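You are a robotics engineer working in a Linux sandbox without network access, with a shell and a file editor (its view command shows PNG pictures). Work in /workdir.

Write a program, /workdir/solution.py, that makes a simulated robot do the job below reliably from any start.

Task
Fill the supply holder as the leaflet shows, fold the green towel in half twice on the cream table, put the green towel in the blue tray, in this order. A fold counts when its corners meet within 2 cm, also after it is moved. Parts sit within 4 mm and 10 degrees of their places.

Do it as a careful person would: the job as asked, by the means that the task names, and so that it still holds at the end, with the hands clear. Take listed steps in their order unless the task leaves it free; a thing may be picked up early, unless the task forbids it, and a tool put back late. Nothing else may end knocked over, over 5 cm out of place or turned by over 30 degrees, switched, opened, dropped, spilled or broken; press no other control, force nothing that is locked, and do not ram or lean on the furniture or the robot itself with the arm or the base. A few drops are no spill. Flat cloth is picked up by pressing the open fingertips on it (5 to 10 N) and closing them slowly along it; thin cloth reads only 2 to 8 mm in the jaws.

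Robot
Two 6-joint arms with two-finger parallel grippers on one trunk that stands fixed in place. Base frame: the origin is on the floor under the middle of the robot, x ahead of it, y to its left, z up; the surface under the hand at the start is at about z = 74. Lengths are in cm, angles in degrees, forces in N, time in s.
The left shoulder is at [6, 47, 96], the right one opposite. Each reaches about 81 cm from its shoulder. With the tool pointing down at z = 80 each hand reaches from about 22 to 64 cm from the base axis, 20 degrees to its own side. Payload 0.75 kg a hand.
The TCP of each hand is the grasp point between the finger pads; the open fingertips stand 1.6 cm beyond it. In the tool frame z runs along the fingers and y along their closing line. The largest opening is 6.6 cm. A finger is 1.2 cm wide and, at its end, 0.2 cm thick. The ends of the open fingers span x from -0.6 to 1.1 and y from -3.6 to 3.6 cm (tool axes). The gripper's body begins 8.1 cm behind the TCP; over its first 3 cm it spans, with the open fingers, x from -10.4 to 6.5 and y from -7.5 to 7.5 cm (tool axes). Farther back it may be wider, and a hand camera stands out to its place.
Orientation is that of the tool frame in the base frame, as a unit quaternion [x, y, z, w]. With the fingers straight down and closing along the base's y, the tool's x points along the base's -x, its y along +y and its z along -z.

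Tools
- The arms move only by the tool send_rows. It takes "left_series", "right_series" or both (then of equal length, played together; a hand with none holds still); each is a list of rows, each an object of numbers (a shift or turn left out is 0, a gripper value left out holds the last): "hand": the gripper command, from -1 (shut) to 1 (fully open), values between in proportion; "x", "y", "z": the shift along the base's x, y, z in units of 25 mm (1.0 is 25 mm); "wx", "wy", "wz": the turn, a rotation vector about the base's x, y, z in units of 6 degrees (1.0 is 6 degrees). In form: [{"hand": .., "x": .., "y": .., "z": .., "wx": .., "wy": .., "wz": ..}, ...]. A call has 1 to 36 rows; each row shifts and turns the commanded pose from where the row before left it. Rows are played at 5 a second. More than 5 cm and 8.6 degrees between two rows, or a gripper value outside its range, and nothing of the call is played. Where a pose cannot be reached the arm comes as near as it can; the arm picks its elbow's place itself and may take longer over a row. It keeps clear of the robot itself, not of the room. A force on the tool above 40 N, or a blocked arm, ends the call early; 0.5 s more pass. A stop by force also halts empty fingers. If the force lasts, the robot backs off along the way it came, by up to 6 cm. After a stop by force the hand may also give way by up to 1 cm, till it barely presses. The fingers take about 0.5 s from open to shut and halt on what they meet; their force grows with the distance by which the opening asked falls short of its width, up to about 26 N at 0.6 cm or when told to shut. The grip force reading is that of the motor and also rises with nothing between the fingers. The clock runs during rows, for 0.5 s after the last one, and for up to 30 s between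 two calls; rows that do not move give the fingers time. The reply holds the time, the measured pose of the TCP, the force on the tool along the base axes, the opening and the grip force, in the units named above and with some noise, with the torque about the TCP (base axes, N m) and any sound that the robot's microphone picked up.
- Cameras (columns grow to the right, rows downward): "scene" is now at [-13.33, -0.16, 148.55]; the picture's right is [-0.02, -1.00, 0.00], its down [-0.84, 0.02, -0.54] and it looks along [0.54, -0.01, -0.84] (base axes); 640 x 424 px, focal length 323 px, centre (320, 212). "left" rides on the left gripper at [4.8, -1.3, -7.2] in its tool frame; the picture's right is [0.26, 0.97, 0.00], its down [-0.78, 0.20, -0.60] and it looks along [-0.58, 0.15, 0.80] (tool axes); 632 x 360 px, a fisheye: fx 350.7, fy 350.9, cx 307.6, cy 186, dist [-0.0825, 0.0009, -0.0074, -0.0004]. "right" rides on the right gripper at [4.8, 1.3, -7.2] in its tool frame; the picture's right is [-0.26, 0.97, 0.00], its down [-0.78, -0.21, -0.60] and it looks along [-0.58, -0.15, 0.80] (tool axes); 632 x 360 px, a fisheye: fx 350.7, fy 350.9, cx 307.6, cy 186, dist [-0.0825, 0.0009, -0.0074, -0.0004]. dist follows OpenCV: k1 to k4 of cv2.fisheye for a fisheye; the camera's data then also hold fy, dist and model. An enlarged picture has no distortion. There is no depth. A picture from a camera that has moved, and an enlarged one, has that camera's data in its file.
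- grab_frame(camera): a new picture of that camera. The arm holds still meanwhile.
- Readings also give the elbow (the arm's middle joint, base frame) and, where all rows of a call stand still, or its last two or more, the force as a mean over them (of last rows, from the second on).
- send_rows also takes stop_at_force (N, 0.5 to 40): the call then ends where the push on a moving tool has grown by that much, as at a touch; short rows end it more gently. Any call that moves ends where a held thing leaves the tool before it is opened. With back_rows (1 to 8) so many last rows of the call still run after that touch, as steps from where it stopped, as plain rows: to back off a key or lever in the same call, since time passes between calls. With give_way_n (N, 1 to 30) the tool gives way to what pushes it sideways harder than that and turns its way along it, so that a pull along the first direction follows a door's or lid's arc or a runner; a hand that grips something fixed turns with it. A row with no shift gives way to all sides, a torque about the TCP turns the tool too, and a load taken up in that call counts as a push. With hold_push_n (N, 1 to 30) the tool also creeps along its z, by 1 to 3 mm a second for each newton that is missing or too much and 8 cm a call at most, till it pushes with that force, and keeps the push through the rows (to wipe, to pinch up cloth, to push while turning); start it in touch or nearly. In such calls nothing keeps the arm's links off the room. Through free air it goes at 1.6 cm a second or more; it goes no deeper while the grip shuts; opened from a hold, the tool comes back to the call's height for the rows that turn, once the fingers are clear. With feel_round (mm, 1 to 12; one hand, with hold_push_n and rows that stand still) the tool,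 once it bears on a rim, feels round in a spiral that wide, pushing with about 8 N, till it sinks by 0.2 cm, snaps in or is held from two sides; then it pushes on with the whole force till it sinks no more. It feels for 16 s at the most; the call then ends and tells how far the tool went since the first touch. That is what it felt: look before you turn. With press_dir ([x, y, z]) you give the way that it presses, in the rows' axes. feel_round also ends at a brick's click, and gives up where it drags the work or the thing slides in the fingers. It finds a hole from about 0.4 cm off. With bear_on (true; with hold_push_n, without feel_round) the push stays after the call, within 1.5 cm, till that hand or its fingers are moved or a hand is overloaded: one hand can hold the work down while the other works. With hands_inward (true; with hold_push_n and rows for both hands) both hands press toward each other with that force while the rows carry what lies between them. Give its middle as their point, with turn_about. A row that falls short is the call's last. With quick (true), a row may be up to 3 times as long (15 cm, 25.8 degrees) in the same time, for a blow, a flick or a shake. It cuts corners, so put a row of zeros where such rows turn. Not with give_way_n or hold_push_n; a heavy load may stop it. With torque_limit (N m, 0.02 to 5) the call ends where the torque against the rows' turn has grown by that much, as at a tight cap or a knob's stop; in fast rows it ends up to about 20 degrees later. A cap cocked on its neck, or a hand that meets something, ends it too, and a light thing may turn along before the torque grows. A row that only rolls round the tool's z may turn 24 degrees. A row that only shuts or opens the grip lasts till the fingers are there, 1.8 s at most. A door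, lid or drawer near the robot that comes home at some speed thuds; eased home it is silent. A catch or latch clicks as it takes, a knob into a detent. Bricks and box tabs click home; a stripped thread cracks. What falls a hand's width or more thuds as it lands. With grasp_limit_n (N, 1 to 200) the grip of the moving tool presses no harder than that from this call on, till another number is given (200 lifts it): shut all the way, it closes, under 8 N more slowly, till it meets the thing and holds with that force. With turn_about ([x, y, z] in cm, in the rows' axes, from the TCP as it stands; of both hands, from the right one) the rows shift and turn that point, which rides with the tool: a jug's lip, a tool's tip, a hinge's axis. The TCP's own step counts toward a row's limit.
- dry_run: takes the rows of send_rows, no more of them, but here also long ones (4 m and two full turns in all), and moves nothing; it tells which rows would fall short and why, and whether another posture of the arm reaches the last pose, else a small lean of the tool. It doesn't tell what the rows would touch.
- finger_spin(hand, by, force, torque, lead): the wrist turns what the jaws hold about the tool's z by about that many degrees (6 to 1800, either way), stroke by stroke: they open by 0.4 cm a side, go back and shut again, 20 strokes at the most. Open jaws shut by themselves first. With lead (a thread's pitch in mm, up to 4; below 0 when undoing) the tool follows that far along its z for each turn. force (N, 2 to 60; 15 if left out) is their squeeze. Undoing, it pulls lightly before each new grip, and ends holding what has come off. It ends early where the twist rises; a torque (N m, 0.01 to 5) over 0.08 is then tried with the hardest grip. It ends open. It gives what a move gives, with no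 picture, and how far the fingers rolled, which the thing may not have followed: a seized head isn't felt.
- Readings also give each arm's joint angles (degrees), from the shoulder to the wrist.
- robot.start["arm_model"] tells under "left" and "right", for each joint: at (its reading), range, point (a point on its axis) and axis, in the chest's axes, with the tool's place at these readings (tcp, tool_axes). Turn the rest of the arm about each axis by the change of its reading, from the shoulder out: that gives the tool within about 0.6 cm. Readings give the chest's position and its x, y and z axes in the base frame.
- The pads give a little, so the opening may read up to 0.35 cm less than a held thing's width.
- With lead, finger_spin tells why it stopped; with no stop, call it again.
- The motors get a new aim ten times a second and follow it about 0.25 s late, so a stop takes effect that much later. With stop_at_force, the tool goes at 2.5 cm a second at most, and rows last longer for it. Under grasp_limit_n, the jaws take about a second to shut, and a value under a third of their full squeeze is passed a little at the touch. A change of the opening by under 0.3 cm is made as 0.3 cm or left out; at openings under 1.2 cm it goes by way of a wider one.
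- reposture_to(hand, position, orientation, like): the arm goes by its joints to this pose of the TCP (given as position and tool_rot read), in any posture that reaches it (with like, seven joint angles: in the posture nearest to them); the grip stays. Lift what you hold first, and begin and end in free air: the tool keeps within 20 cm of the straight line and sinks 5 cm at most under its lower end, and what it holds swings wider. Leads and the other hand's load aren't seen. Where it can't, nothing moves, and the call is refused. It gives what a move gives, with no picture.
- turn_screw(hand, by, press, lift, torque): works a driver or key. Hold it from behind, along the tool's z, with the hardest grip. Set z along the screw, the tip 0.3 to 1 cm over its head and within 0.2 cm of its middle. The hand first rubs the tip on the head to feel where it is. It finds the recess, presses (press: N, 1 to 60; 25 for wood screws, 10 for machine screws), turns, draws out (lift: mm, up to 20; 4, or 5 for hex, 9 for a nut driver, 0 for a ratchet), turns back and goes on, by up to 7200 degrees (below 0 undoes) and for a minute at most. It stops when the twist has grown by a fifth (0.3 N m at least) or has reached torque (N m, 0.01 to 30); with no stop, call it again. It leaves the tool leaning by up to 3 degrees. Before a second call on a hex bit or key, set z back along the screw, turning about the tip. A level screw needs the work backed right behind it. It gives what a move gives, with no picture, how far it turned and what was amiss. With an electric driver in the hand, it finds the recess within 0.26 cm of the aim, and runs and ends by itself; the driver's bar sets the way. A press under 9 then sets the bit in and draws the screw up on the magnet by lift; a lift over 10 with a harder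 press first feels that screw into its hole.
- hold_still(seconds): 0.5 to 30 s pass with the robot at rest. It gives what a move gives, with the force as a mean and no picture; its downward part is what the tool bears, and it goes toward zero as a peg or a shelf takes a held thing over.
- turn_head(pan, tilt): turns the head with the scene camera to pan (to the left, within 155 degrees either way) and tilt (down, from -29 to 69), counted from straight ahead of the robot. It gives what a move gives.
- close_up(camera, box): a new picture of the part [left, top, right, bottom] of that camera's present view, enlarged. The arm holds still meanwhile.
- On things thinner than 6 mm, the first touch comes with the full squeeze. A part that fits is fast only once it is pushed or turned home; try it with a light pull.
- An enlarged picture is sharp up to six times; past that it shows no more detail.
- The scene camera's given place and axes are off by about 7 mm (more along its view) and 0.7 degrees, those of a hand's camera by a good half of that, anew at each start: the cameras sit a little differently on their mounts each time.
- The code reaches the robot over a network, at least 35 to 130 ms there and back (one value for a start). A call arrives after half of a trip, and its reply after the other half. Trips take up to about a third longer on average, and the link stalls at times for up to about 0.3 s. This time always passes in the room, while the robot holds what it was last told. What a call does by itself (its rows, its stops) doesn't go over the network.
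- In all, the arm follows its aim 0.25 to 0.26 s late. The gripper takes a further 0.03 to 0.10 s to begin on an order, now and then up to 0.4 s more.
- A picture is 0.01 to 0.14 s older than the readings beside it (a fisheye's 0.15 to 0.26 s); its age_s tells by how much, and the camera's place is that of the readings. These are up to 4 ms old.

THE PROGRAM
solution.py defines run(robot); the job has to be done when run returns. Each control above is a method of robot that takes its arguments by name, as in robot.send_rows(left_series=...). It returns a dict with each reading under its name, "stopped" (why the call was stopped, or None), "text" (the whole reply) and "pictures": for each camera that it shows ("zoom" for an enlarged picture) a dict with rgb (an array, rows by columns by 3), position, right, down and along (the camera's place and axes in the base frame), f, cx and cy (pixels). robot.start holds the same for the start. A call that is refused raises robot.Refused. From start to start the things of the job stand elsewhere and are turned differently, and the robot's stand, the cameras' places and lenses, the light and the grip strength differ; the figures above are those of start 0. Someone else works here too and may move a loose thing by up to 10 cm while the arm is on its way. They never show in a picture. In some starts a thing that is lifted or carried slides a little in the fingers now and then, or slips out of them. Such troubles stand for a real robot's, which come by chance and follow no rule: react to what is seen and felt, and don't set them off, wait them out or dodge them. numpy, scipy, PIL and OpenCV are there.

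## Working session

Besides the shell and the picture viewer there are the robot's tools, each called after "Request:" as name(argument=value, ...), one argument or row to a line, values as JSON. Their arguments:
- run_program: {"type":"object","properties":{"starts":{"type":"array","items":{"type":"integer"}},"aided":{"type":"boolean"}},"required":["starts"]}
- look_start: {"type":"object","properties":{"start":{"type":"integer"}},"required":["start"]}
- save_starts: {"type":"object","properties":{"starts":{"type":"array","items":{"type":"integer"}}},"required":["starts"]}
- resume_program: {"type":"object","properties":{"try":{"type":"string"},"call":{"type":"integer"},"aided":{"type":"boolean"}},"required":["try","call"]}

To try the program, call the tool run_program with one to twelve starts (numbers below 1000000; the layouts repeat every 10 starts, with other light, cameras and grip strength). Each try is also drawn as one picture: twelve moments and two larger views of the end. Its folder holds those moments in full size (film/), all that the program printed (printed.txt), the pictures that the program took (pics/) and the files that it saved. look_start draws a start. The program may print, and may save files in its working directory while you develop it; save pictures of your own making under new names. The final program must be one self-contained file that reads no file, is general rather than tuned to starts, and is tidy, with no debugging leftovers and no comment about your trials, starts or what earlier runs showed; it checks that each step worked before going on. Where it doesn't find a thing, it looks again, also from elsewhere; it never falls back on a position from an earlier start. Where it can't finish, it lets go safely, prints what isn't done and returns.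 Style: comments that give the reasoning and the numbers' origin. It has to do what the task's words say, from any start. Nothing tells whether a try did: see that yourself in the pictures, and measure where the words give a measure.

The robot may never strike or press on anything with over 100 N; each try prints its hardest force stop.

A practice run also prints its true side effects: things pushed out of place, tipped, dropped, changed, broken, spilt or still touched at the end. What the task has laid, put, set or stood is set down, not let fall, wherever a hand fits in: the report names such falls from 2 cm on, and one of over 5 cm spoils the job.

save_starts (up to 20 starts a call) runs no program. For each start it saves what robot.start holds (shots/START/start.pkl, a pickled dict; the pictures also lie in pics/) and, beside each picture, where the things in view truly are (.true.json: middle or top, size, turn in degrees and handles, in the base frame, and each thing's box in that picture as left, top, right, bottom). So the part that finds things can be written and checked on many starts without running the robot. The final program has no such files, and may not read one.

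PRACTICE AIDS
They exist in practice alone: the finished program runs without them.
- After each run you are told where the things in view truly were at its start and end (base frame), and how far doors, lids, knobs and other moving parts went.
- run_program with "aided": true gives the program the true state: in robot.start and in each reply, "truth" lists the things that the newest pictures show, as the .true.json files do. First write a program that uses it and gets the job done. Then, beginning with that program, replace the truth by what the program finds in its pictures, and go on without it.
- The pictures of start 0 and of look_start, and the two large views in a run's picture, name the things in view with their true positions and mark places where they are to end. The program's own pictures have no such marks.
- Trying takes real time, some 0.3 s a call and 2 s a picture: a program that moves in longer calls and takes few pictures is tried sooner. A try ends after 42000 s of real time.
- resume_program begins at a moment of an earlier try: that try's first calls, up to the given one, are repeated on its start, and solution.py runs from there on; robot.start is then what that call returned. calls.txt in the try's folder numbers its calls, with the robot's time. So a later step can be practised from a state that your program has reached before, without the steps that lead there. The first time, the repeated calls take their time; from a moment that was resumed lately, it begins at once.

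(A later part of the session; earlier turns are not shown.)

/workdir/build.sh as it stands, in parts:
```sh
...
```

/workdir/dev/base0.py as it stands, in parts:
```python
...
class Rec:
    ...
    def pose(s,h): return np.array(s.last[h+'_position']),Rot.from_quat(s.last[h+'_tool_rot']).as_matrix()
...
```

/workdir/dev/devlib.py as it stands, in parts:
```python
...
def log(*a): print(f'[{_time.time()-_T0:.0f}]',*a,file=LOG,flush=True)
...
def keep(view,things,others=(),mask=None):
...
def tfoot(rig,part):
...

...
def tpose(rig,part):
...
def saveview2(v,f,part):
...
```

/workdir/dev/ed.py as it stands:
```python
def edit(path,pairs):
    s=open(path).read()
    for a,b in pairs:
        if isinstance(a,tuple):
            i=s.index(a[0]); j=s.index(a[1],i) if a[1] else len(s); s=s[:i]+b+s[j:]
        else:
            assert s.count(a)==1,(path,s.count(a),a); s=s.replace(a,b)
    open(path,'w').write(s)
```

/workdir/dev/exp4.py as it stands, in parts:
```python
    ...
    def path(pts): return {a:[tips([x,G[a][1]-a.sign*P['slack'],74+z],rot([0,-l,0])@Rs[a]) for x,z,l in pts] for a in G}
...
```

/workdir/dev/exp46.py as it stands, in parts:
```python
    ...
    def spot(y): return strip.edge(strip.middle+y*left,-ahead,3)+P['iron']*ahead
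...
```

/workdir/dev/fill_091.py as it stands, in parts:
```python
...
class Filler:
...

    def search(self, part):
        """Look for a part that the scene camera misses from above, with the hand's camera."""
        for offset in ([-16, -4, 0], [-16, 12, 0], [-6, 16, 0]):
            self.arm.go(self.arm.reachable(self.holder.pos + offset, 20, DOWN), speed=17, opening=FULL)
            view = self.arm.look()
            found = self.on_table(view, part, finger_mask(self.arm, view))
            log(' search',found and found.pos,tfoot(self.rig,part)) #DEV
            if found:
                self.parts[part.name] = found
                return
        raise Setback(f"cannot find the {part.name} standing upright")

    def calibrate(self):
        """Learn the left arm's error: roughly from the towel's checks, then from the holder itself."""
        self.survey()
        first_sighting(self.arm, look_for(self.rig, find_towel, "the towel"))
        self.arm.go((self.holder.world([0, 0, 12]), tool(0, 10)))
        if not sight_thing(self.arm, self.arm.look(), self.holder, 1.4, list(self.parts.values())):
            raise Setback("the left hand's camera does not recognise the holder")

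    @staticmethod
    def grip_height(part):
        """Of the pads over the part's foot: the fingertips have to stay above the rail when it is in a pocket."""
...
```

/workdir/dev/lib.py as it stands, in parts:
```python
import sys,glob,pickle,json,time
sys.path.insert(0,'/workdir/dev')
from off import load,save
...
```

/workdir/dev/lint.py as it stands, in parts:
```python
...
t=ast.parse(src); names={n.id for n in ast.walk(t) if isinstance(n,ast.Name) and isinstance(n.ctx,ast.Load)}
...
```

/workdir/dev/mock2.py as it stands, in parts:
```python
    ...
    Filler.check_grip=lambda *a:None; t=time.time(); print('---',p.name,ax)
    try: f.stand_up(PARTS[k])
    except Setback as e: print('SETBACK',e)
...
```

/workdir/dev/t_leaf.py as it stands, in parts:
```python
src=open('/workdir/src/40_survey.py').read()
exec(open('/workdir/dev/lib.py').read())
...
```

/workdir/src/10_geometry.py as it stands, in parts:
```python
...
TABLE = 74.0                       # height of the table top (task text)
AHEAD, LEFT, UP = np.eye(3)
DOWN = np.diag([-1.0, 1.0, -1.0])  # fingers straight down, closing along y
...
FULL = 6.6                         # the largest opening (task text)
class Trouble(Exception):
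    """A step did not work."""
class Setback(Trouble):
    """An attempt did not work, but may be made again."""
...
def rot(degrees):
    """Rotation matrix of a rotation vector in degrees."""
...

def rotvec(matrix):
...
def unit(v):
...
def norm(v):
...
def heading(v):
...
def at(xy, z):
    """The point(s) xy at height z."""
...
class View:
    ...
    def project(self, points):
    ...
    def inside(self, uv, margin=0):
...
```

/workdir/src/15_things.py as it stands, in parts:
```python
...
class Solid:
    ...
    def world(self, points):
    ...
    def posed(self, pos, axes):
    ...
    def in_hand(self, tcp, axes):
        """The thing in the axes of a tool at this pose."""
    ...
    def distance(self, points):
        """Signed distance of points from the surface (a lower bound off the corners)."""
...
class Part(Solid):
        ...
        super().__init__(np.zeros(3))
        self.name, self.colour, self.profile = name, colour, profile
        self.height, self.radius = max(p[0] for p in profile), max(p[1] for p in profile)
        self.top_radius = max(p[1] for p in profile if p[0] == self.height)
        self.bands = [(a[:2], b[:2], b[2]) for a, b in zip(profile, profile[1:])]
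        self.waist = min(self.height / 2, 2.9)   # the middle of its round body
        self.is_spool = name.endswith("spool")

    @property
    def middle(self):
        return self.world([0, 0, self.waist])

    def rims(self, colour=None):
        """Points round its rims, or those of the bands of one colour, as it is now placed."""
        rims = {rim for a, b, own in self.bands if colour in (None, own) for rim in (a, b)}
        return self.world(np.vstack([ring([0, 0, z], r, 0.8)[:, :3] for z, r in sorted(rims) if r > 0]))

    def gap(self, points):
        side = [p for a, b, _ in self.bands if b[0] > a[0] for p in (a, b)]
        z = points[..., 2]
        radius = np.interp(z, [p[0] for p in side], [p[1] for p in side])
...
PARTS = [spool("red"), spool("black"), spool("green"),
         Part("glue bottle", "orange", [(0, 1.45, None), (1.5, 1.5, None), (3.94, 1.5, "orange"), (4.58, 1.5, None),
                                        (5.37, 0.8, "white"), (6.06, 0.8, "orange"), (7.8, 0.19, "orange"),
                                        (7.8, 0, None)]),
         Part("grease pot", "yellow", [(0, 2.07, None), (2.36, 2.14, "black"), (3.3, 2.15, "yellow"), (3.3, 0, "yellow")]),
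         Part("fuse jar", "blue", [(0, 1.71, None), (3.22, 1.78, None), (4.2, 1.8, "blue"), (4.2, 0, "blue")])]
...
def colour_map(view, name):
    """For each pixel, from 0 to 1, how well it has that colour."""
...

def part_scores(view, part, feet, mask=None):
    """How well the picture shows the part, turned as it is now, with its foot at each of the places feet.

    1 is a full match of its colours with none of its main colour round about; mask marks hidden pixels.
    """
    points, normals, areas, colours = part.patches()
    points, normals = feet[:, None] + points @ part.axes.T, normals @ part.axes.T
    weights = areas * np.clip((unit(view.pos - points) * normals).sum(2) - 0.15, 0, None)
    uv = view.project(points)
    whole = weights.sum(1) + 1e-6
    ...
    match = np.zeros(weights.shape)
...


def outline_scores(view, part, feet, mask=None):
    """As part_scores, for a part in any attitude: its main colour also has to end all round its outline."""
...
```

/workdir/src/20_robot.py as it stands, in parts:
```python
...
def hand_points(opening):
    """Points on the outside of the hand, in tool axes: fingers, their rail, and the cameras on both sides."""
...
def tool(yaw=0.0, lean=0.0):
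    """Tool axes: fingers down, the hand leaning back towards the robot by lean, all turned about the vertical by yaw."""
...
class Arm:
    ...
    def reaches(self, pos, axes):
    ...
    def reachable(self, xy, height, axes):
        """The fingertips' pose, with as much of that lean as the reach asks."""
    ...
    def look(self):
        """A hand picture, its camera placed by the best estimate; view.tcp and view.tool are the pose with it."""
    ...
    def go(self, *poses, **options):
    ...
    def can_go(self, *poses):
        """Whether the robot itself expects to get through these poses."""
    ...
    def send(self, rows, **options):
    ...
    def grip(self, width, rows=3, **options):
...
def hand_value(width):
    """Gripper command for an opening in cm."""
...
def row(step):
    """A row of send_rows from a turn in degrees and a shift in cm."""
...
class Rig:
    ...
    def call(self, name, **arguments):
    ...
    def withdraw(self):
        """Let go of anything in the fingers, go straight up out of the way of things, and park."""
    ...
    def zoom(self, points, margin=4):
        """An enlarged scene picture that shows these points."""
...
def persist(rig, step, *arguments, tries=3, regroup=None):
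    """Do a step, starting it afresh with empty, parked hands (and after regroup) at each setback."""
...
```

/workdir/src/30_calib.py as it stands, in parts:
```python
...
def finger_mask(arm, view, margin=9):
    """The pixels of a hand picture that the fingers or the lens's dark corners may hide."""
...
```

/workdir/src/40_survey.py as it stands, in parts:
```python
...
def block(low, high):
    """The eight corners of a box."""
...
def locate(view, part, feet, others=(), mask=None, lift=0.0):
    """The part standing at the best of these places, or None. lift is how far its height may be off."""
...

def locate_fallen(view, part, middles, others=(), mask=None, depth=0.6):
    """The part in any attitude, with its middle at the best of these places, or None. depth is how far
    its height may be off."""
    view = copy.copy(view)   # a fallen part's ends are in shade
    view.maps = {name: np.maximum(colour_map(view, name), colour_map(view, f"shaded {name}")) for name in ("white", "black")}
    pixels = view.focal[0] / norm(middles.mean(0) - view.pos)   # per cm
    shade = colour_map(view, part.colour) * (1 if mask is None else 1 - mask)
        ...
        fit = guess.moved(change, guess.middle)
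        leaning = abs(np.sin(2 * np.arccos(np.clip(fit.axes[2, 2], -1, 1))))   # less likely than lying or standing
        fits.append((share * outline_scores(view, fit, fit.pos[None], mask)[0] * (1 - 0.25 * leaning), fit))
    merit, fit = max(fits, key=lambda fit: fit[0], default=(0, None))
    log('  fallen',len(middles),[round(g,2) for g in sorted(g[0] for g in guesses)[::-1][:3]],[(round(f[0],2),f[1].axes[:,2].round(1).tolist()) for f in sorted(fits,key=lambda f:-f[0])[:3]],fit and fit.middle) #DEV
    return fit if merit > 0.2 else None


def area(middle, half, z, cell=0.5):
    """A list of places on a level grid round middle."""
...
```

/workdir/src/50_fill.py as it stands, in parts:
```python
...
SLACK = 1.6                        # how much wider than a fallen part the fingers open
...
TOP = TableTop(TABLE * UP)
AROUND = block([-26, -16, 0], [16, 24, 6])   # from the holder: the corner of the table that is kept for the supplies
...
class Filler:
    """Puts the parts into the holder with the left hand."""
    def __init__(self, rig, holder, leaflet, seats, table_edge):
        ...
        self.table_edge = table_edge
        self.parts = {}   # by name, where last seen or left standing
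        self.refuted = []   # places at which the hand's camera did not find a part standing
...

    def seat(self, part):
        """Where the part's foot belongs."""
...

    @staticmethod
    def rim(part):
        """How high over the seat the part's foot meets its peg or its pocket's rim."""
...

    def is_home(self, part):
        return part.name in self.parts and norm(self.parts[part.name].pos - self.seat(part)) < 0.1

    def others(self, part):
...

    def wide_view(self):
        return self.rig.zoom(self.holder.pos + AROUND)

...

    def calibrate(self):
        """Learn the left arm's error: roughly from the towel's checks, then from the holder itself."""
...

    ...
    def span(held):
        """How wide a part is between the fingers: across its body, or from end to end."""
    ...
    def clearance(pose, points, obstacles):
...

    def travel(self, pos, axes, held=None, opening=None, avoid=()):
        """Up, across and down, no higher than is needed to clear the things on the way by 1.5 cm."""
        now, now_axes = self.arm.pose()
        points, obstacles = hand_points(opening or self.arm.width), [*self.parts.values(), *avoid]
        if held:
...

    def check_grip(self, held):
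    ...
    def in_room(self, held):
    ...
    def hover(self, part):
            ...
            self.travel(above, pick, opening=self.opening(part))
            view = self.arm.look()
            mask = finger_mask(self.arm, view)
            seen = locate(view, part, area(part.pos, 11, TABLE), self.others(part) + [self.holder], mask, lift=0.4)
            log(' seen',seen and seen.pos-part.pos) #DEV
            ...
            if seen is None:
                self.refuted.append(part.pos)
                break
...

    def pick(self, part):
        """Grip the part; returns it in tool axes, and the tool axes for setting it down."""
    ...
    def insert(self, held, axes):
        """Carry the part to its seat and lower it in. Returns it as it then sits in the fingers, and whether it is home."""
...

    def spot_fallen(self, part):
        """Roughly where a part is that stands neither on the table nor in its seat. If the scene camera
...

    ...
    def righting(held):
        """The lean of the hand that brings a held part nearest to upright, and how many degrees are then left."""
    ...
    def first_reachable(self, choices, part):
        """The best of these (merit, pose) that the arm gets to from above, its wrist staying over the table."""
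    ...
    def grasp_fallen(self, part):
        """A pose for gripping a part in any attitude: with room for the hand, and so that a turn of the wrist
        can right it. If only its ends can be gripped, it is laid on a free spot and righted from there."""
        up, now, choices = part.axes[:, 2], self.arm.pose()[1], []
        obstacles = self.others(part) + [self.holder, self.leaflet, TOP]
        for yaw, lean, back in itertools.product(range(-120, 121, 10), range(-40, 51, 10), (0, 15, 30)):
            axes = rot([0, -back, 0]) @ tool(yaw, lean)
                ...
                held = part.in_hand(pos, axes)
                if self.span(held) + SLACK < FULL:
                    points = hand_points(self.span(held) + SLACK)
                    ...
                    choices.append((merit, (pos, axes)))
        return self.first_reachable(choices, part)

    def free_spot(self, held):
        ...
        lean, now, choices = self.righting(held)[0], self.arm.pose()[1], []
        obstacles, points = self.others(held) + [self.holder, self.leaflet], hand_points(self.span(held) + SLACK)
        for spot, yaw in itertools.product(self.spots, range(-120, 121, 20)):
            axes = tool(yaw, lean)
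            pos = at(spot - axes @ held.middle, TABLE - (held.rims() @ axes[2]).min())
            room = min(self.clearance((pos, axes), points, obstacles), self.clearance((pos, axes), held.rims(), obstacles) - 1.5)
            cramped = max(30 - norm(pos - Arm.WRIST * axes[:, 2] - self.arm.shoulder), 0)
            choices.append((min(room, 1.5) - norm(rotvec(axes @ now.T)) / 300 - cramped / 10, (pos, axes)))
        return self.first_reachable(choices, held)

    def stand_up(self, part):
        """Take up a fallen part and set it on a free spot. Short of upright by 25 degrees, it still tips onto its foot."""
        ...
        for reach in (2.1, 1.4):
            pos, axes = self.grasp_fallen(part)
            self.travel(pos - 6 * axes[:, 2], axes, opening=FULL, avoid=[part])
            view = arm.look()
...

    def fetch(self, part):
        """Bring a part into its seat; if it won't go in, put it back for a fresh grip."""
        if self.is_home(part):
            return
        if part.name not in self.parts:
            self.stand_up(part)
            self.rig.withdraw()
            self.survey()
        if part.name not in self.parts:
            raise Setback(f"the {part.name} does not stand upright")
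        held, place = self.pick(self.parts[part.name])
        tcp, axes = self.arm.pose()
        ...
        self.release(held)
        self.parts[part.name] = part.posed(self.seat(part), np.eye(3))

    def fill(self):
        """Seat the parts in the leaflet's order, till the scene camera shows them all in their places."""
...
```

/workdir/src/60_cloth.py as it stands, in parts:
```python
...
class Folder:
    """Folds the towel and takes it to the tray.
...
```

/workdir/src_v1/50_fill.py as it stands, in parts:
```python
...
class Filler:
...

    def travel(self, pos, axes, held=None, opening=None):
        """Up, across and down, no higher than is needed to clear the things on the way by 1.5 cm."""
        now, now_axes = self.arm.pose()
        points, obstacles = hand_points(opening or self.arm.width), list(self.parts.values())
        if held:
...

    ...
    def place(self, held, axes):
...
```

View /tmp/m1.jpg

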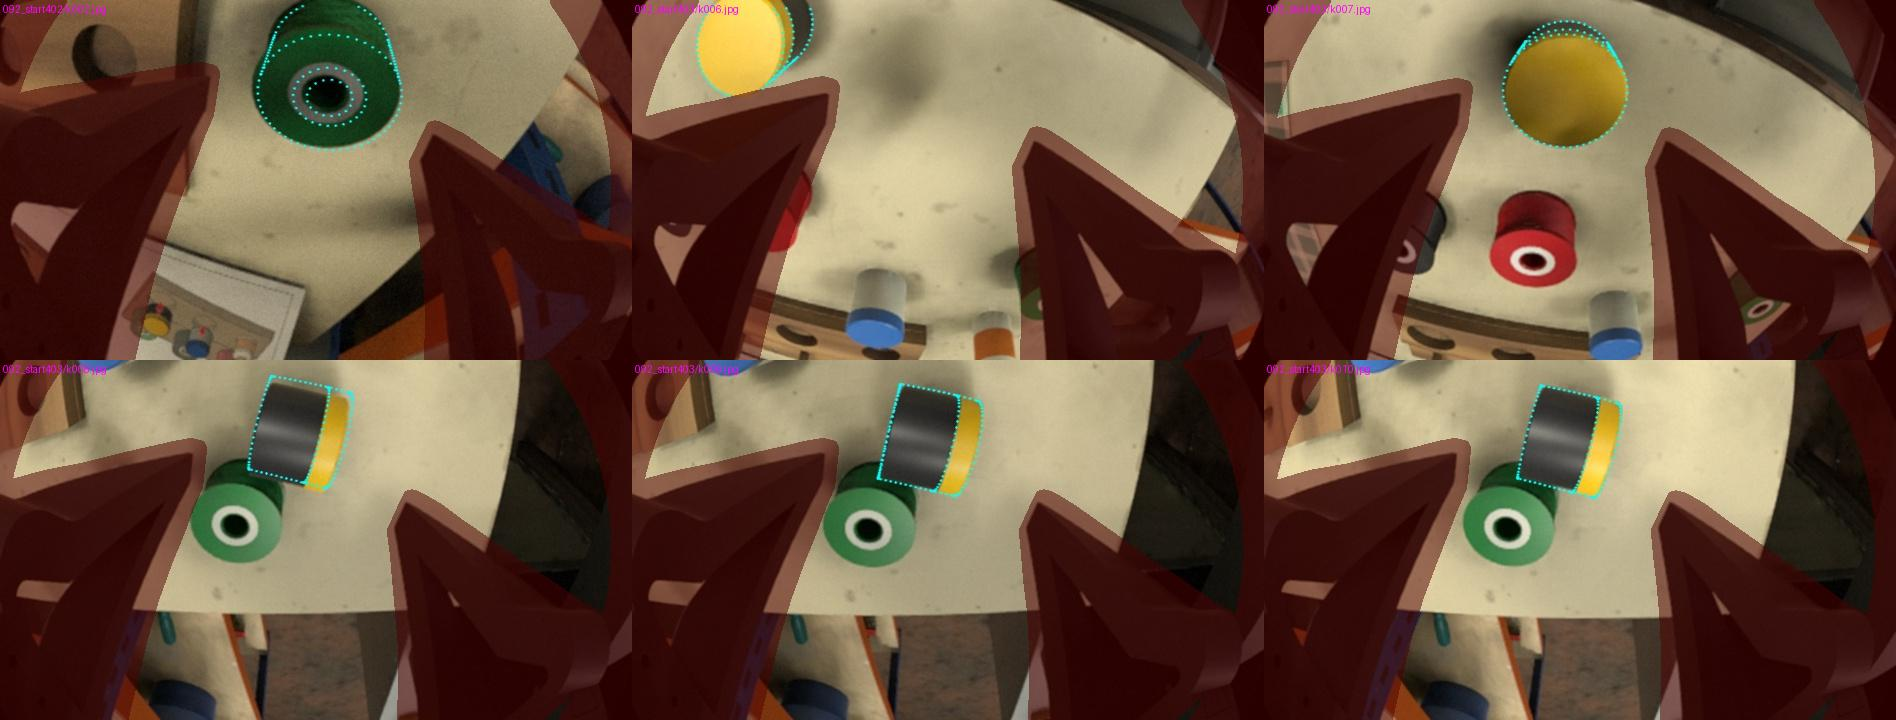

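```bash
cd /workdir && cat > /tmp/e6.py <<'EOF'
import sys; sys.path.insert(0,'/workdir/dev')
from ed import edit
edit('src/15_things.py',[
('''def part_scores(view''','''def in_shade(view):
    """The view with wider bounds on white and black, for things that are under the hand or on their sides."""
    view = copy.copy(view)
    view.maps = {name: np.maximum(colour_map(view, name), colour_map(view, f"shaded {name}")) for name in ("white", "black")}
    return view


def part_scores(view''')])
edit('src/40_survey.py',[
('''def locate_fallen(view, part, middles, others=(), mask=None, depth=0.6):
    """The part in any attitude, with its middle at the best of these places, or None. depth is how far
    its height may be off."""
    view = copy.copy(view)   # a fallen part's ends are in shade
    view.maps = {name: np.maximum(colour_map(view, name), colour_map(view, f"shaded {name}")) for name in ("white", "black")}
    pixels = view''','''def locate_fallen(view, part, middles, others=(), mask=None, depth=0.2, least=0.3):
    """The part in any attitude, with its middle at the best of these places, or None.

    depth is how far its height may be off. A true fit's merit is about 0.6, that of the room's clutter under
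    0.2; least is the merit that is asked for.
    """
    view, pixels = in_shade(view), view'''),
('''        leaning = abs(np.sin(2 * np.arccos(np.clip(fit.axes[2, 2], -1, 1))))   # less likely than lying or standing
        fits.append((share * outline_scores(view, fit, fit.pos[None], mask)[0] * (1 - 0.25 * leaning), fit))
''','''        odds = np.interp(fit.tilt, [5, 20, 70, 85, 95, 110, 165, 175], [1.25, 0.75, 0.75, 1, 1, 0.75, 0.75, 1])   # leaning is rare
        fits.append((odds * share * outline_scores(view, fit, fit.pos[None], mask)[0], fit))
'''),
("merit > 0.2 else","merit > least else"),
("log('  fallen',len(middles)","log('  fallen',part.name,len(middles)"),
])
edit('src/15_things.py',[
('''    def rims(self''','''    @property
    def tilt(self):
        return np.degrees(np.arccos(np.clip(self.axes[2, 2], -1, 1)))

    def rims(self''')])
edit('src/50_fill.py',[
(("        self.parts = {}   # by name","    def seat(self"),'''        self.parts = {}      # by name, as last seen or left
        self.astray = set()  # names of those that stand neither freely on the table nor in their seats
        self.refuted = {}    # by name, where the hand's camera did not find the part standing
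        self.spots = []      # places known to be on the table

'''),
('''        return part.name in self.parts and norm(self.parts[part.name].pos - self.seat(part)) < 0.1
''','''        return part.name not in self.astray and norm(self.parts.get(part.name, part).pos - self.seat(part)) < 0.1

    def note(self, part, astray=False):
        self.parts[part.name] = part
        self.astray = self.astray | {part.name} if astray else self.astray - {part.name}
'''),
(("    def wide_view(self)","    def calibrate(self)"),'''    def places(self, view, z):
        """A grid at height z over as much of the table near the holder as the picture shows."""
        grid = area(self.holder.pos, 40, z)
        return grid[view.inside(view.project(grid)) & (grid[:, 0] > self.table_edge) & (self.leaflet.distance(grid) > 1)
                    & (grid[:, 1] < self.holder.pos[1] + AROUND[-1, 1] + 2)]

    def seek(self, view, part, mask=None):
        """The part in any attitude and anywhere in the picture, or None."""
        middles = self.places(view, TABLE + 2.3)
        for other in self.others(part):
            middles = middles[other.distance(middles) > 0.5]
        return locate_fallen(view, part, middles, self.others(part), mask)

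    def survey(self):
        """See where the parts are, with the hands parked."""
        wide = self.rig.zoom(self.holder.pos + AROUND)
        feet = self.places(wide, TABLE)
        feet = feet[self.holder.distance(feet) > 1]
        self.parts = {part.name: self.parts[part.name] for part in self.still_home()}
        loose = [part for part in PARTS if part.name not in self.parts]
        standing = {part.name: locate(wide, part, feet) for part in loose}
        self.parts.update({name: part for name, part in standing.items() if part})
        for part in loose:
            stood, lying = standing[part.name], self.seek(wide, part)
            log(part.name,stood and stood.pos,lying and round(lying.tilt)) #DEV
            if stood and not (lying and lying.tilt > 15) and norm(stood.pos - self.refuted.get(part.name, 0)) > 1:
                self.note(stood)
            elif lying or stood:
                self.note(lying or stood, astray=True)

    def still_home(self):
        """Those of the seated parts that the scene camera does not show elsewhere. On its seat's rim, a part
        seems to stand a centimetre or more off; one that does not show at all is hidden by its neighbours."""
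        seated = [part for part in PARTS if self.is_home(part)]
        view = self.rig.zoom(self.holder.world(block([-2, -12, 0], [14, 12, 8]))) if seated else None
        for part in seated:
            seat = self.seat(part)
            found = locate(view, part, area(seat, 3.5, seat[2]), self.others(part) + [self.holder])
            log('CHECK',part.name,found and found.pos-seat,tfoot(self.rig,part)) #DEV
            if norm(found.pos - seat) < 0.6 if found else not self.seek(view, part):
                yield part

'''),
("def travel(self, pos, axes, held=None, opening=None, avoid=()):","def travel(self, pos, axes, held=None, opening=None):"),
("hand_points(opening or self.arm.width), [*self.parts.values(), *avoid]","hand_points(opening or self.arm.width), list(self.parts.values())"),
("            view = self.arm.look()\n            mask = finger_mask(self.arm, view)\n            seen = locate(","            view = in_shade(self.arm.look())\n            mask = finger_mask(self.arm, view)\n            seen = locate("),
("self.refuted.append(part.pos)","self.refuted[part.name] = part.pos"),
(("    def spot_fallen(self","    @staticmethod\n    def righting"),'''    def search(self, part):
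        """Look further for a part that the survey missed: over the towel, then from above with the hand's camera."""
        found = self.seek(self.rig.zoom(self.holder.pos + AROUND - 30 * LEFT), part)
        for offset in ([-12, -4, 0], [-12, 10, 0], [-22, 4, 0]):
            if not found:
                self.arm.go(self.arm.reachable(self.holder.pos + offset, 20, DOWN), speed=17, opening=FULL)
                view = self.arm.look()
                found = self.seek(view, part, finger_mask(self.arm, view))
        if not found:
            raise Setback(f"cannot find the {part.name}")
        self.note(found, astray=True)

    def room(self, held, pose):
        """How near the hand comes to other things on its last 3 cm to this pose. The tool's axes may be
        3 degrees off, so its far points need more room; its fingertips may come close to the table."""
        points = hand_points(self.span(held) + SLACK)
        points = np.vstack([points, points - 3 * UP])
        placed = pose[0] + points @ pose[1].T
        gaps = [thing.distance(placed) for thing in self.others(held) + [self.holder, self.leaflet]]
        return (np.min(gaps + [TOP.distance(placed) + 0.5], axis=0) - 0.05 * norm(points)).min()

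'''),
(("        up, now, choices = part.axes[:, 2]","        for yaw, lean, back in"),'''        up, now, choices = part.axes[:, 2], self.arm.pose()[1], []
'''),
(("                if self.span(held) + SLACK < FULL:","        return self.first_reachable(choices, part)"),'''                room = self.room(held, (pos, axes)) if self.span(held) + SLACK < FULL else -9
                if room > -0.7:
                    merit = min(6 * room, room, 0.8) - self.righting(held)[1] / 50 - axes[2, 2] / 2
                    choices.append((merit - norm(rotvec(axes @ now.T)) / 400, (pos, axes)))
'''),
(("        obstacles, points = self.others(held) + [self.holder, self.leaflet], hand_points","        for spot, yaw in"),'''        obstacles = self.others(held) + [self.holder, self.leaflet]
'''),
("room = min(self.clearance((pos, axes), points, obstacles), self.clearance((pos, axes), held.rims(), obstacles) - 1.5)",
 "room = min(self.room(held, (pos, axes)), self.clearance((pos, axes), held.rims(), obstacles) - 1.5)"),
("choices.append((min(room, 1.5) - norm(rotvec(axes @ now.T)) / 300","choices.append((min(6 * room, room, 1.5) - norm(rotvec(axes @ now.T)) / 300"),
(("    def stand_up(self","        pos, axes = self.grasp_fallen(part)\n        held = part.in_hand(pos, axes)"),'''    def inspect(self, part):
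        """Take two close looks at a stray part, the second from where it is going to be gripped."""
        for reach in (2.1, 1.4):
            pos, axes = self.grasp_fallen(part)
            self.travel(pos - 6 * axes[:, 2], axes, opening=FULL)
            view = self.arm.look()
            mask = finger_mask(self.arm, view)
            near = part.middle + list(itertools.product(np.arange(-reach, reach + 0.1, 0.7), repeat=3))
            seen = locate_fallen(view, part, near, self.others(part) + [self.holder], mask, depth=0.6, least=0.1)
            log('  true',tpose(self.rig,part),'tool',rotvec(axes@DOWN.T)); keep(view,[seen or part],[],mask); saveview2(view,self,part) #DEV
            if not seen:
                raise Setback(f"the hand's camera does not recognise the {part.name}")
            part = self.parts[part.name] = seen
        return part

    def stand_up(self, part):
        """Take up a stray part and set it on a free spot. Short of upright by 25 degrees, it still tips onto its foot."""
        arm = self.arm
'''),
(("        if self.is_home(part):\n            return\n        if part.name not in self.parts:","        held, place = self.pick(self.parts"),'''        if part.name not in self.parts:
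            self.search(part)
        if part.name in self.astray:
            self.recover(part)
        if self.is_home(part):
            return
'''),
('''    def fetch(self, part):''','''    def recover(self, part):
        """Get a stray part to stand freely on the table, unless it has dropped right into its seat."""
        seen = self.inspect(self.parts[part.name])
        self.refuted.pop(part.name, None)
        if seen.tilt < 8 and norm(seen.pos - self.seat(part)) < 0.6:
            self.note(part.posed(self.seat(part), np.eye(3)))
            return
        self.stand_up(seen)
        self.rig.withdraw()
        self.survey()
        if part.name in self.astray or part.name not in self.parts:
            raise Setback(f"the {part.name} does not stand upright yet")

    def fetch(self, part):'''),
("        self.parts[part.name] = part.posed(self.seat(part), np.eye(3))\n\n    def fill","        self.note(part.posed(self.seat(part), np.eye(3)))\n\n    def fill"),
])
EOF
cp src/50_fill.py dev/fill_092.py; python3 /tmp/e6.py; ./build.sh; python3 dev/lint.py; sed -n '/def stand_up/,$p' src/50_fill.py
```

```text
undefined {'CAL'}
unused ['run', 'st', 'fold_err', 'tpart', 'loadcal', 'saveview', 'after', 'cloth_only', 'rel']
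self? set()
    def stand_up(self, part):
        """Take up a stray part and set it on a free spot. Short of upright by 25 degrees, it still tips onto its foot."""
        arm = self.arm
        pos, axes = self.grasp_fallen(part)
        held = part.in_hand(pos, axes)
        arm.go((pos - 6 * axes[:, 2], axes), (pos - 3.5 * axes[:, 2], axes), speed=8, opening=self.span(held) + SLACK)
        for back in (1.2, 0):
            arm.go((pos - back * axes[:, 2], axes), speed=4)
        held = part.in_hand(*arm.pose())
        held.pos = held.pos - held.middle * LEFT   # the closing jaws centre it
        arm.grip(0, rows=5, grasp_limit_n=GRIP)
        log('  regrip',arm.width,self.span(held),arm.pose()[0]-pos,'tool',rotvec(axes@DOWN.T),self.righting(held)) #DEV
        self.check_grip(held)
        pos, axes = self.free_spot(held)
        self.travel(pos + 2 * UP, axes, held)
        arm.go((pos + 0.8 * UP, axes), speed=5)
        arm.send([{}] * 5, hold_push_n=3, press_dir=[0, 0, -1], bear_on=True)
        log('  stood',arm.pose()[0]-pos,pos,rotvec(axes@DOWN.T)); keep(arm.look(),[self.in_room(held)]); log('  true',tpose(self.rig,part)) #DEV
        arm.grip(self.span(held) + SLACK)
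        tcp, axes = arm.pose()
        arm.go((tcp - 6 * axes[:, 2] + UP, axes), speed=8)

    def recover(self, part):
        """Get a stray part to stand freely on the table, unless it has dropped right into its seat."""
        seen = self.inspect(self.parts[part.name])
        self.refuted.pop(part.name, None)
        if seen.tilt < 8 and norm(seen.pos - self.seat(part)) < 0.6:
            self.note(part.posed(self.seat(part), np.eye(3)))
            return
        self.stand_up(seen)
        self.rig.withdraw()
        self.survey()
        if part.name in self.astray or part.name not in self.parts:
            raise Setback(f"the {part.name} does not stand upright yet")

    def fetch(self, part):
        """Bring a part into its seat; if it won't go in, put it back for a fresh grip."""
        if part.name not in self.parts:
            self.search(part)
        if part.name in self.astray:
            self.recover(part)
        if self.is_home(part):
            return
        held, place = self.pick(self.parts[part.name])
        tcp, axes = self.arm.pose()
        held, home = self.insert(held, place)
        if not home:
            self.travel(tcp + 0.3 * UP, axes, held)
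            self.release(held)
            raise Setback(f"the {part.name} does not go into its seat")
        self.release(held)
        self.note(part.posed(self.seat(part), np.eye(3)))

    def fill(self):
        """Seat the parts in the leaflet's order, till the scene camera shows them all in their places."""
        for _ in range(3):
            for part in PARTS:
                log('==',part.name) #DEV
                persist(self.rig, self.fetch, part, tries=6, regroup=self.survey)
            self.rig.withdraw()
            self.survey()
            if all(self.is_home(part) for part in PARTS):
                return
        raise Trouble("not all parts stay in their seats")
```

```bash
cd /workdir && cat > /tmp/e7.py <<'EOF'
import sys; sys.path.insert(0,'/workdir/dev')
from ed import edit
edit('src/50_fill.py',[
(("    def survey(self):","        standing = {part.name"),'''    def survey(self):
        """See where the parts are, with the hands parked."""
        loose = [part for part in PARTS if not self.is_home(part)]
        self.parts = {part.name: self.parts[part.name] for part in PARTS if part not in loose}
        if self.parts:
            self.check_seats()
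        if loose:
            self.find_loose(loose)

    def find_loose(self, loose):
        wide = self.rig.zoom(self.holder.pos + AROUND)
        feet = self.places(wide, TABLE)
        feet = feet[self.holder.distance(feet) > 1]
'''),
(("    def still_home(self):","    def calibrate(self)"),'''    def check_seats(self):
        """On its seat's rim, a part seems to stand a centimetre or more off. One that was seen to go home
        and does not show now is hidden behind its neighbours."""
        view = self.rig.zoom(self.holder.world(block([-2, -12, 0], [14, 12, 8])))
        for part in self.parts.values():
            found = locate(view, part, area(part.pos, 3.5, part.pos[2]), self.others(part) + [self.holder])
            log('CHECK',part.name,found and found.pos-part.pos,tfoot(self.rig,part)) #DEV
            if found and norm(found.pos - part.pos) > 0.6:
                self.astray.add(part.name)

'''),
(("    def fill(self):",None),'''    def fill(self):
        """Seat the parts in the leaflet's order; then see again to any that the scene camera shows out of place."""
        for checked in (False, True):
            for part in PARTS:
                log('==',part.name) #DEV
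                persist(self.rig, self.fetch, part, tries=6, regroup=self.survey)
            self.rig.withdraw()
            if not checked:
                self.survey()
            if not self.astray:
                return
'''),
])
EOF
python3 /tmp/e7.py
cat > dev/exp58.py <<'EOF'
_run=run
def run(robot):
    if 'truth' not in robot.start: return _run(robot)
    rng=np.random.default_rng(int(abs(robot.start['left_position'][0]*1e4+robot.start['pictures']['scene']['rgb'].sum())))
    todo={PARTS[i].name:rng.choice(['tilt','tilt','move','rim']) for i in [rng.integers(3),*rng.permutation([3,4,5])[:2]]}
    log('VAR',todo)
    _ins,_lower,_surv=Filler.insert,Filler.lower,Filler.survey
    def let_go(s,held):
        s.arm.grip(s.arm.width+1.2); s.rig.call('hold_still',seconds=1.5); s.arm.go((s.arm.pose()[0]+UP*6,s.arm.pose()[1]),speed=8); s.arm.grip(0)
        s.check_grip(held)
    def insert(s,held,axes):
        how=todo.get(held.name)
        if how in('tilt','move'):
            del todo[held.name]; tcp,R=s.arm.pose(); f=rng.choice([0.3,0.6,0.9]); a=rng.uniform(0,360)
            goal=at(tcp+f*(s.seat(held)-tcp),TABLE+8.5); log('INJECT',held.name,how,f)
            if how=='move':
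                s.travel(at(tcp,TABLE+10),R,held); d=goal+1.5*UP-s.arm.pose()[0]; n=int(norm(d)/3.4)+1
                rows=[row(np.r_[0,0,0,unit(d)*3.2]) for _ in range(n+1)]; rows[max(n-2,0)]['hand']=hand_value(s.arm.width+1.2); s.arm.send(rows); let_go(s,held)
            for a in a+np.arange(0,360,30):
                R2=rot(rot([0,0,a])@AHEAD*48)@tool(heading(-R[:,0]),0)
                if s.arm.reaches(goal,R2) and (goal-20*R2[:,2])[1]<58 and s.clearance((goal,R2),hand_points(6),s.others(held)+[s.holder,s.leaflet,TOP])>1.5 and s.arm.can_go((goal,R2)): break
            else: R2=R
            s.travel(goal,R2,held); let_go(s,held)
        return _ins(s,held,axes)
    def lower(s,held):
        if todo.get(held.name)=='rim':
            del todo[held.name]; miss=s.in_room(held).pos-s.seat(held); d=rot([0,0,rng.uniform(0,360)])@AHEAD*rng.uniform(0.2,1.2); log('INJECT',held.name,'rim',d)
            tcp,R=s.arm.pose(); s.arm.go((tcp-miss+d+UP*(s.rim(held)+0.8),R),speed=4); let_go(s,held)
        _lower(s,held)
    def survey_(s):
        _surv(s); log('TRUE',[(p.name[:5],t['centre'],t['tilt']) for p in PARTS for t in [tpose(s.rig,p)] if t and (t['tilt']>3 or p.name in s.astray or p.name not in s.parts)],s.astray)
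    Filler.insert,Filler.lower,Filler.survey=insert,lower,survey_
    def stop(s): raise Trouble('fill only')
    Folder.first_fold=stop
    _run(robot)
EOF
./build.sh dev/exp58.py; python3 dev/lint.py; python3 dev/mock.py | tail -1; sed -i "s/try: f.stand_up(PARTS\[k\])/try: f.stand_up(f.inspect(p))/" dev/mock2.py; python3 dev/mock2.py | grep -v "travel\|true"; sed -n '/^class Filler/,/def calibrate/p' src/50_fill.py; ls shots | head -30 | tr '\n' ' '; ls runs/023_start100 runs/091_start423/pics
```

```text
undefined {'CAL'}
unused ['st', 'fold_err', 'tpart', 'loadcal', 'saveview', 'after', 'cloth_only', 'rel']
self? set()
mock ok, calls 155
--- black spool [0, -90, 0]
  regrip 0.6 4.4 [0. 0. 0.] tool [  0. -50.   0.] (np.int64(-35), np.float64(4.999999999999919))
  stood [0.  0.  0.8] [42.5  48.   76.19] [ 0. 35.  0.]
0.3114147186279297
--- red spool [0, -90, 0]
  regrip 0.6 4.4 [0. 0. 0.] tool [  0. -25.   0.] (np.int64(-35), np.float64(29.99999999999998))
  stood [0.  0.  0.8] [42.47 48.17 76.88] [-6.11 34.64 19.37]
0.2864701747894287
--- glue bottle [90, 0, 0]
  regrip 0.6 3.0 [0. 0. 0.] tool [ 31.3   31.3  -85.99] (np.int64(50), np.float64(8.537736462515939e-07))
  stood [0.  0.  0.8] [35.08 40.45 77.44] [-43.31 -36.34 -92.88]
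0.36510539054870605
--- grease pot [0, 90, 0]
  regrip 0.6 4.3 [0. 0. 0.] tool [ 0. 30.  0.] (np.int64(50), np.float64(9.999999999999902))
  stood [ 0.  -0.   0.8] [39.57 29.84 76.53] [  8.72 -49.48  18.71]
0.29878830909729004
--- fuse jar [180, 0, 0]
  regrip 0.6 3.6 [0. 0. 0.] tool [-6.98 39.59 19.18] (np.int64(50), np.float64(90.00000000000001))
  stood [0.  0.  0.8] [39.57 29.84 76.33] [  8.72 -49.48  18.71]
1.1371665000915527
--- glue bottle [0, 90, 0]
  regrip 0.6 3.0 [0. 0. 0.] tool [ 0. 20.  0.] (np.int64(50), np.float64(19.999999999999975))
  stood [0.  0.  0.8] [39.57 29.84 77.76] [  8.72 -49.48  18.71]
0.2592434883117676
--- glue bottle [0, -90, 0]
  regrip 0.6 3.0 [0. 0. 0.] tool [  0. -55.   0.] (np.int64(-35), np.float64(0.0))
  stood [0.  0.  0.8] [35.5 40.  77.4] [ 0. 35.  0.]
0.25978946685791016
class Filler:
    """Puts the parts into the holder with the left hand."""

    def __init__(self, rig, holder, leaflet, seats, table_edge):
        self.rig, self.arm, self.holder, self.leaflet, self.seats = rig, rig.left, holder, leaflet, seats
        self.table_edge = table_edge
        self.parts = {}      # by name, as last seen or left
        self.astray = set()  # names of those that stand neither freely on the table nor in their seats
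        self.refuted = {}    # by name, where the hand's camera did not find the part standing
        self.spots = []      # places known to be on the table

    def seat(self, part):
        """Where the part's foot belongs."""
        return self.holder.world([*self.seats[part.name][:2], Holder.FLOOR])

    @staticmethod
    def rim(part):
        """How high over the seat the part's foot meets its peg or its pocket's rim."""
        return (Holder.PEG_TOP if part.is_spool else Holder.RAIL_TOP) - Holder.FLOOR

    def is_home(self, part):
        return part.name not in self.astray and norm(self.parts.get(part.name, part).pos - self.seat(part)) < 0.1

    def note(self, part, astray=False):
        self.parts[part.name] = part
        self.astray = self.astray | {part.name} if astray else self.astray - {part.name}

    def others(self, part):
        return [p for name, p in self.parts.items() if name != part.name]

    def places(self, view, z):
        """A grid at height z over as much of the table near the holder as the picture shows."""
        grid = area(self.holder.pos, 40, z)
        return grid[view.inside(view.project(grid)) & (grid[:, 0] > self.table_edge) & (self.leaflet.distance(grid) > 1)
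                    & (grid[:, 1] < self.holder.pos[1] + AROUND[-1, 1] + 2)]

    def seek(self, view, part, mask=None):
        """The part in any attitude and anywhere in the picture, or None."""
        middles = self.places(view, TABLE + 2.3)
        for other in self.others(part):
            middles = middles[other.distance(middles) > 0.5]
        return locate_fallen(view, part, middles, self.others(part), mask)

    def survey(self):
        """See where the parts are, with the hands parked."""
        loose = [part for part in PARTS if not self.is_home(part)]
        self.parts = {part.name: self.parts[part.name] for part in PARTS if part not in loose}
        if self.parts:
            self.check_seats()
        if loose:
            self.find_loose(loose)

    def find_loose(self, loose):
        wide = self.rig.zoom(self.holder.pos + AROUND)
        feet = self.places(wide, TABLE)
        feet = feet[self.holder.distance(feet) > 1]
        standing = {part.name: locate(wide, part, feet) for part in loose}
        self.parts.update({name: part for name, part in standing.items() if part})
        for part in loose:
            stood, lying = standing[part.name], self.seek(wide, part)
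            log(part.name,stood and stood.pos,lying and round(lying.tilt)) #DEV
            if stood and not (lying and lying.tilt > 15) and norm(stood.pos - self.refuted.get(part.name, 0)) > 1:
                self.note(stood)
            elif lying or stood:
                self.note(lying or stood, astray=True)

    def check_seats(self):
        """On its seat's rim, a part seems to stand a centimetre or more off. One that was seen to go home
        and does not show now is hidden behind its neighbours."""
        view = self.rig.zoom(self.holder.world(block([-2, -12, 0], [14, 12, 8])))
        for part in self.parts.values():
            found = locate(view, part, area(part.pos, 3.5, part.pos[2]), self.others(part) + [self.holder])
            log('CHECK',part.name,found and found.pos-part.pos,tfoot(self.rig,part)) #DEV
            if found and norm(found.pos - part.pos) > 0.6:
                self.astray.add(part.name)

    def calibrate(self):
0 1 10 11 12 13 14 15 16 17 18 19 2 3 4 5 6 7 8 9 runs/023_start100:
calls.txt
film.png
log.txt
printed.txt
solution.py
truth.pklls: cannot access 'runs/091_start423/pics': No such file or directory
```

```bash
cd /workdir && cat > /tmp/e8.py <<'EOF'
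import sys; sys.path.insert(0,'/workdir/dev')
from ed import edit
edit('src/50_fill.py',[
("""            if stood and not (lying and lying.tilt > 15) and norm""","""            toppled = stood and lying and lying.tilt > 15 and norm(lying.middle - stood.middle) < 4
            if stood and not toppled and norm"""),
("    def find_loose(self, loose):\n",'''    def find_loose(self, loose):
        """A toppled part can pass for a standing one, so each is also sought in any attitude."""
'''),
])
EOF
python3 /tmp/e8.py; ./build.sh dev/exp58.py; python3 dev/lint.py
```

```text
undefined {'CAL'}
unused ['st', 'fold_err', 'tpart', 'loadcal', 'saveview', 'after', 'cloth_only', 'rel']
self? set()
```

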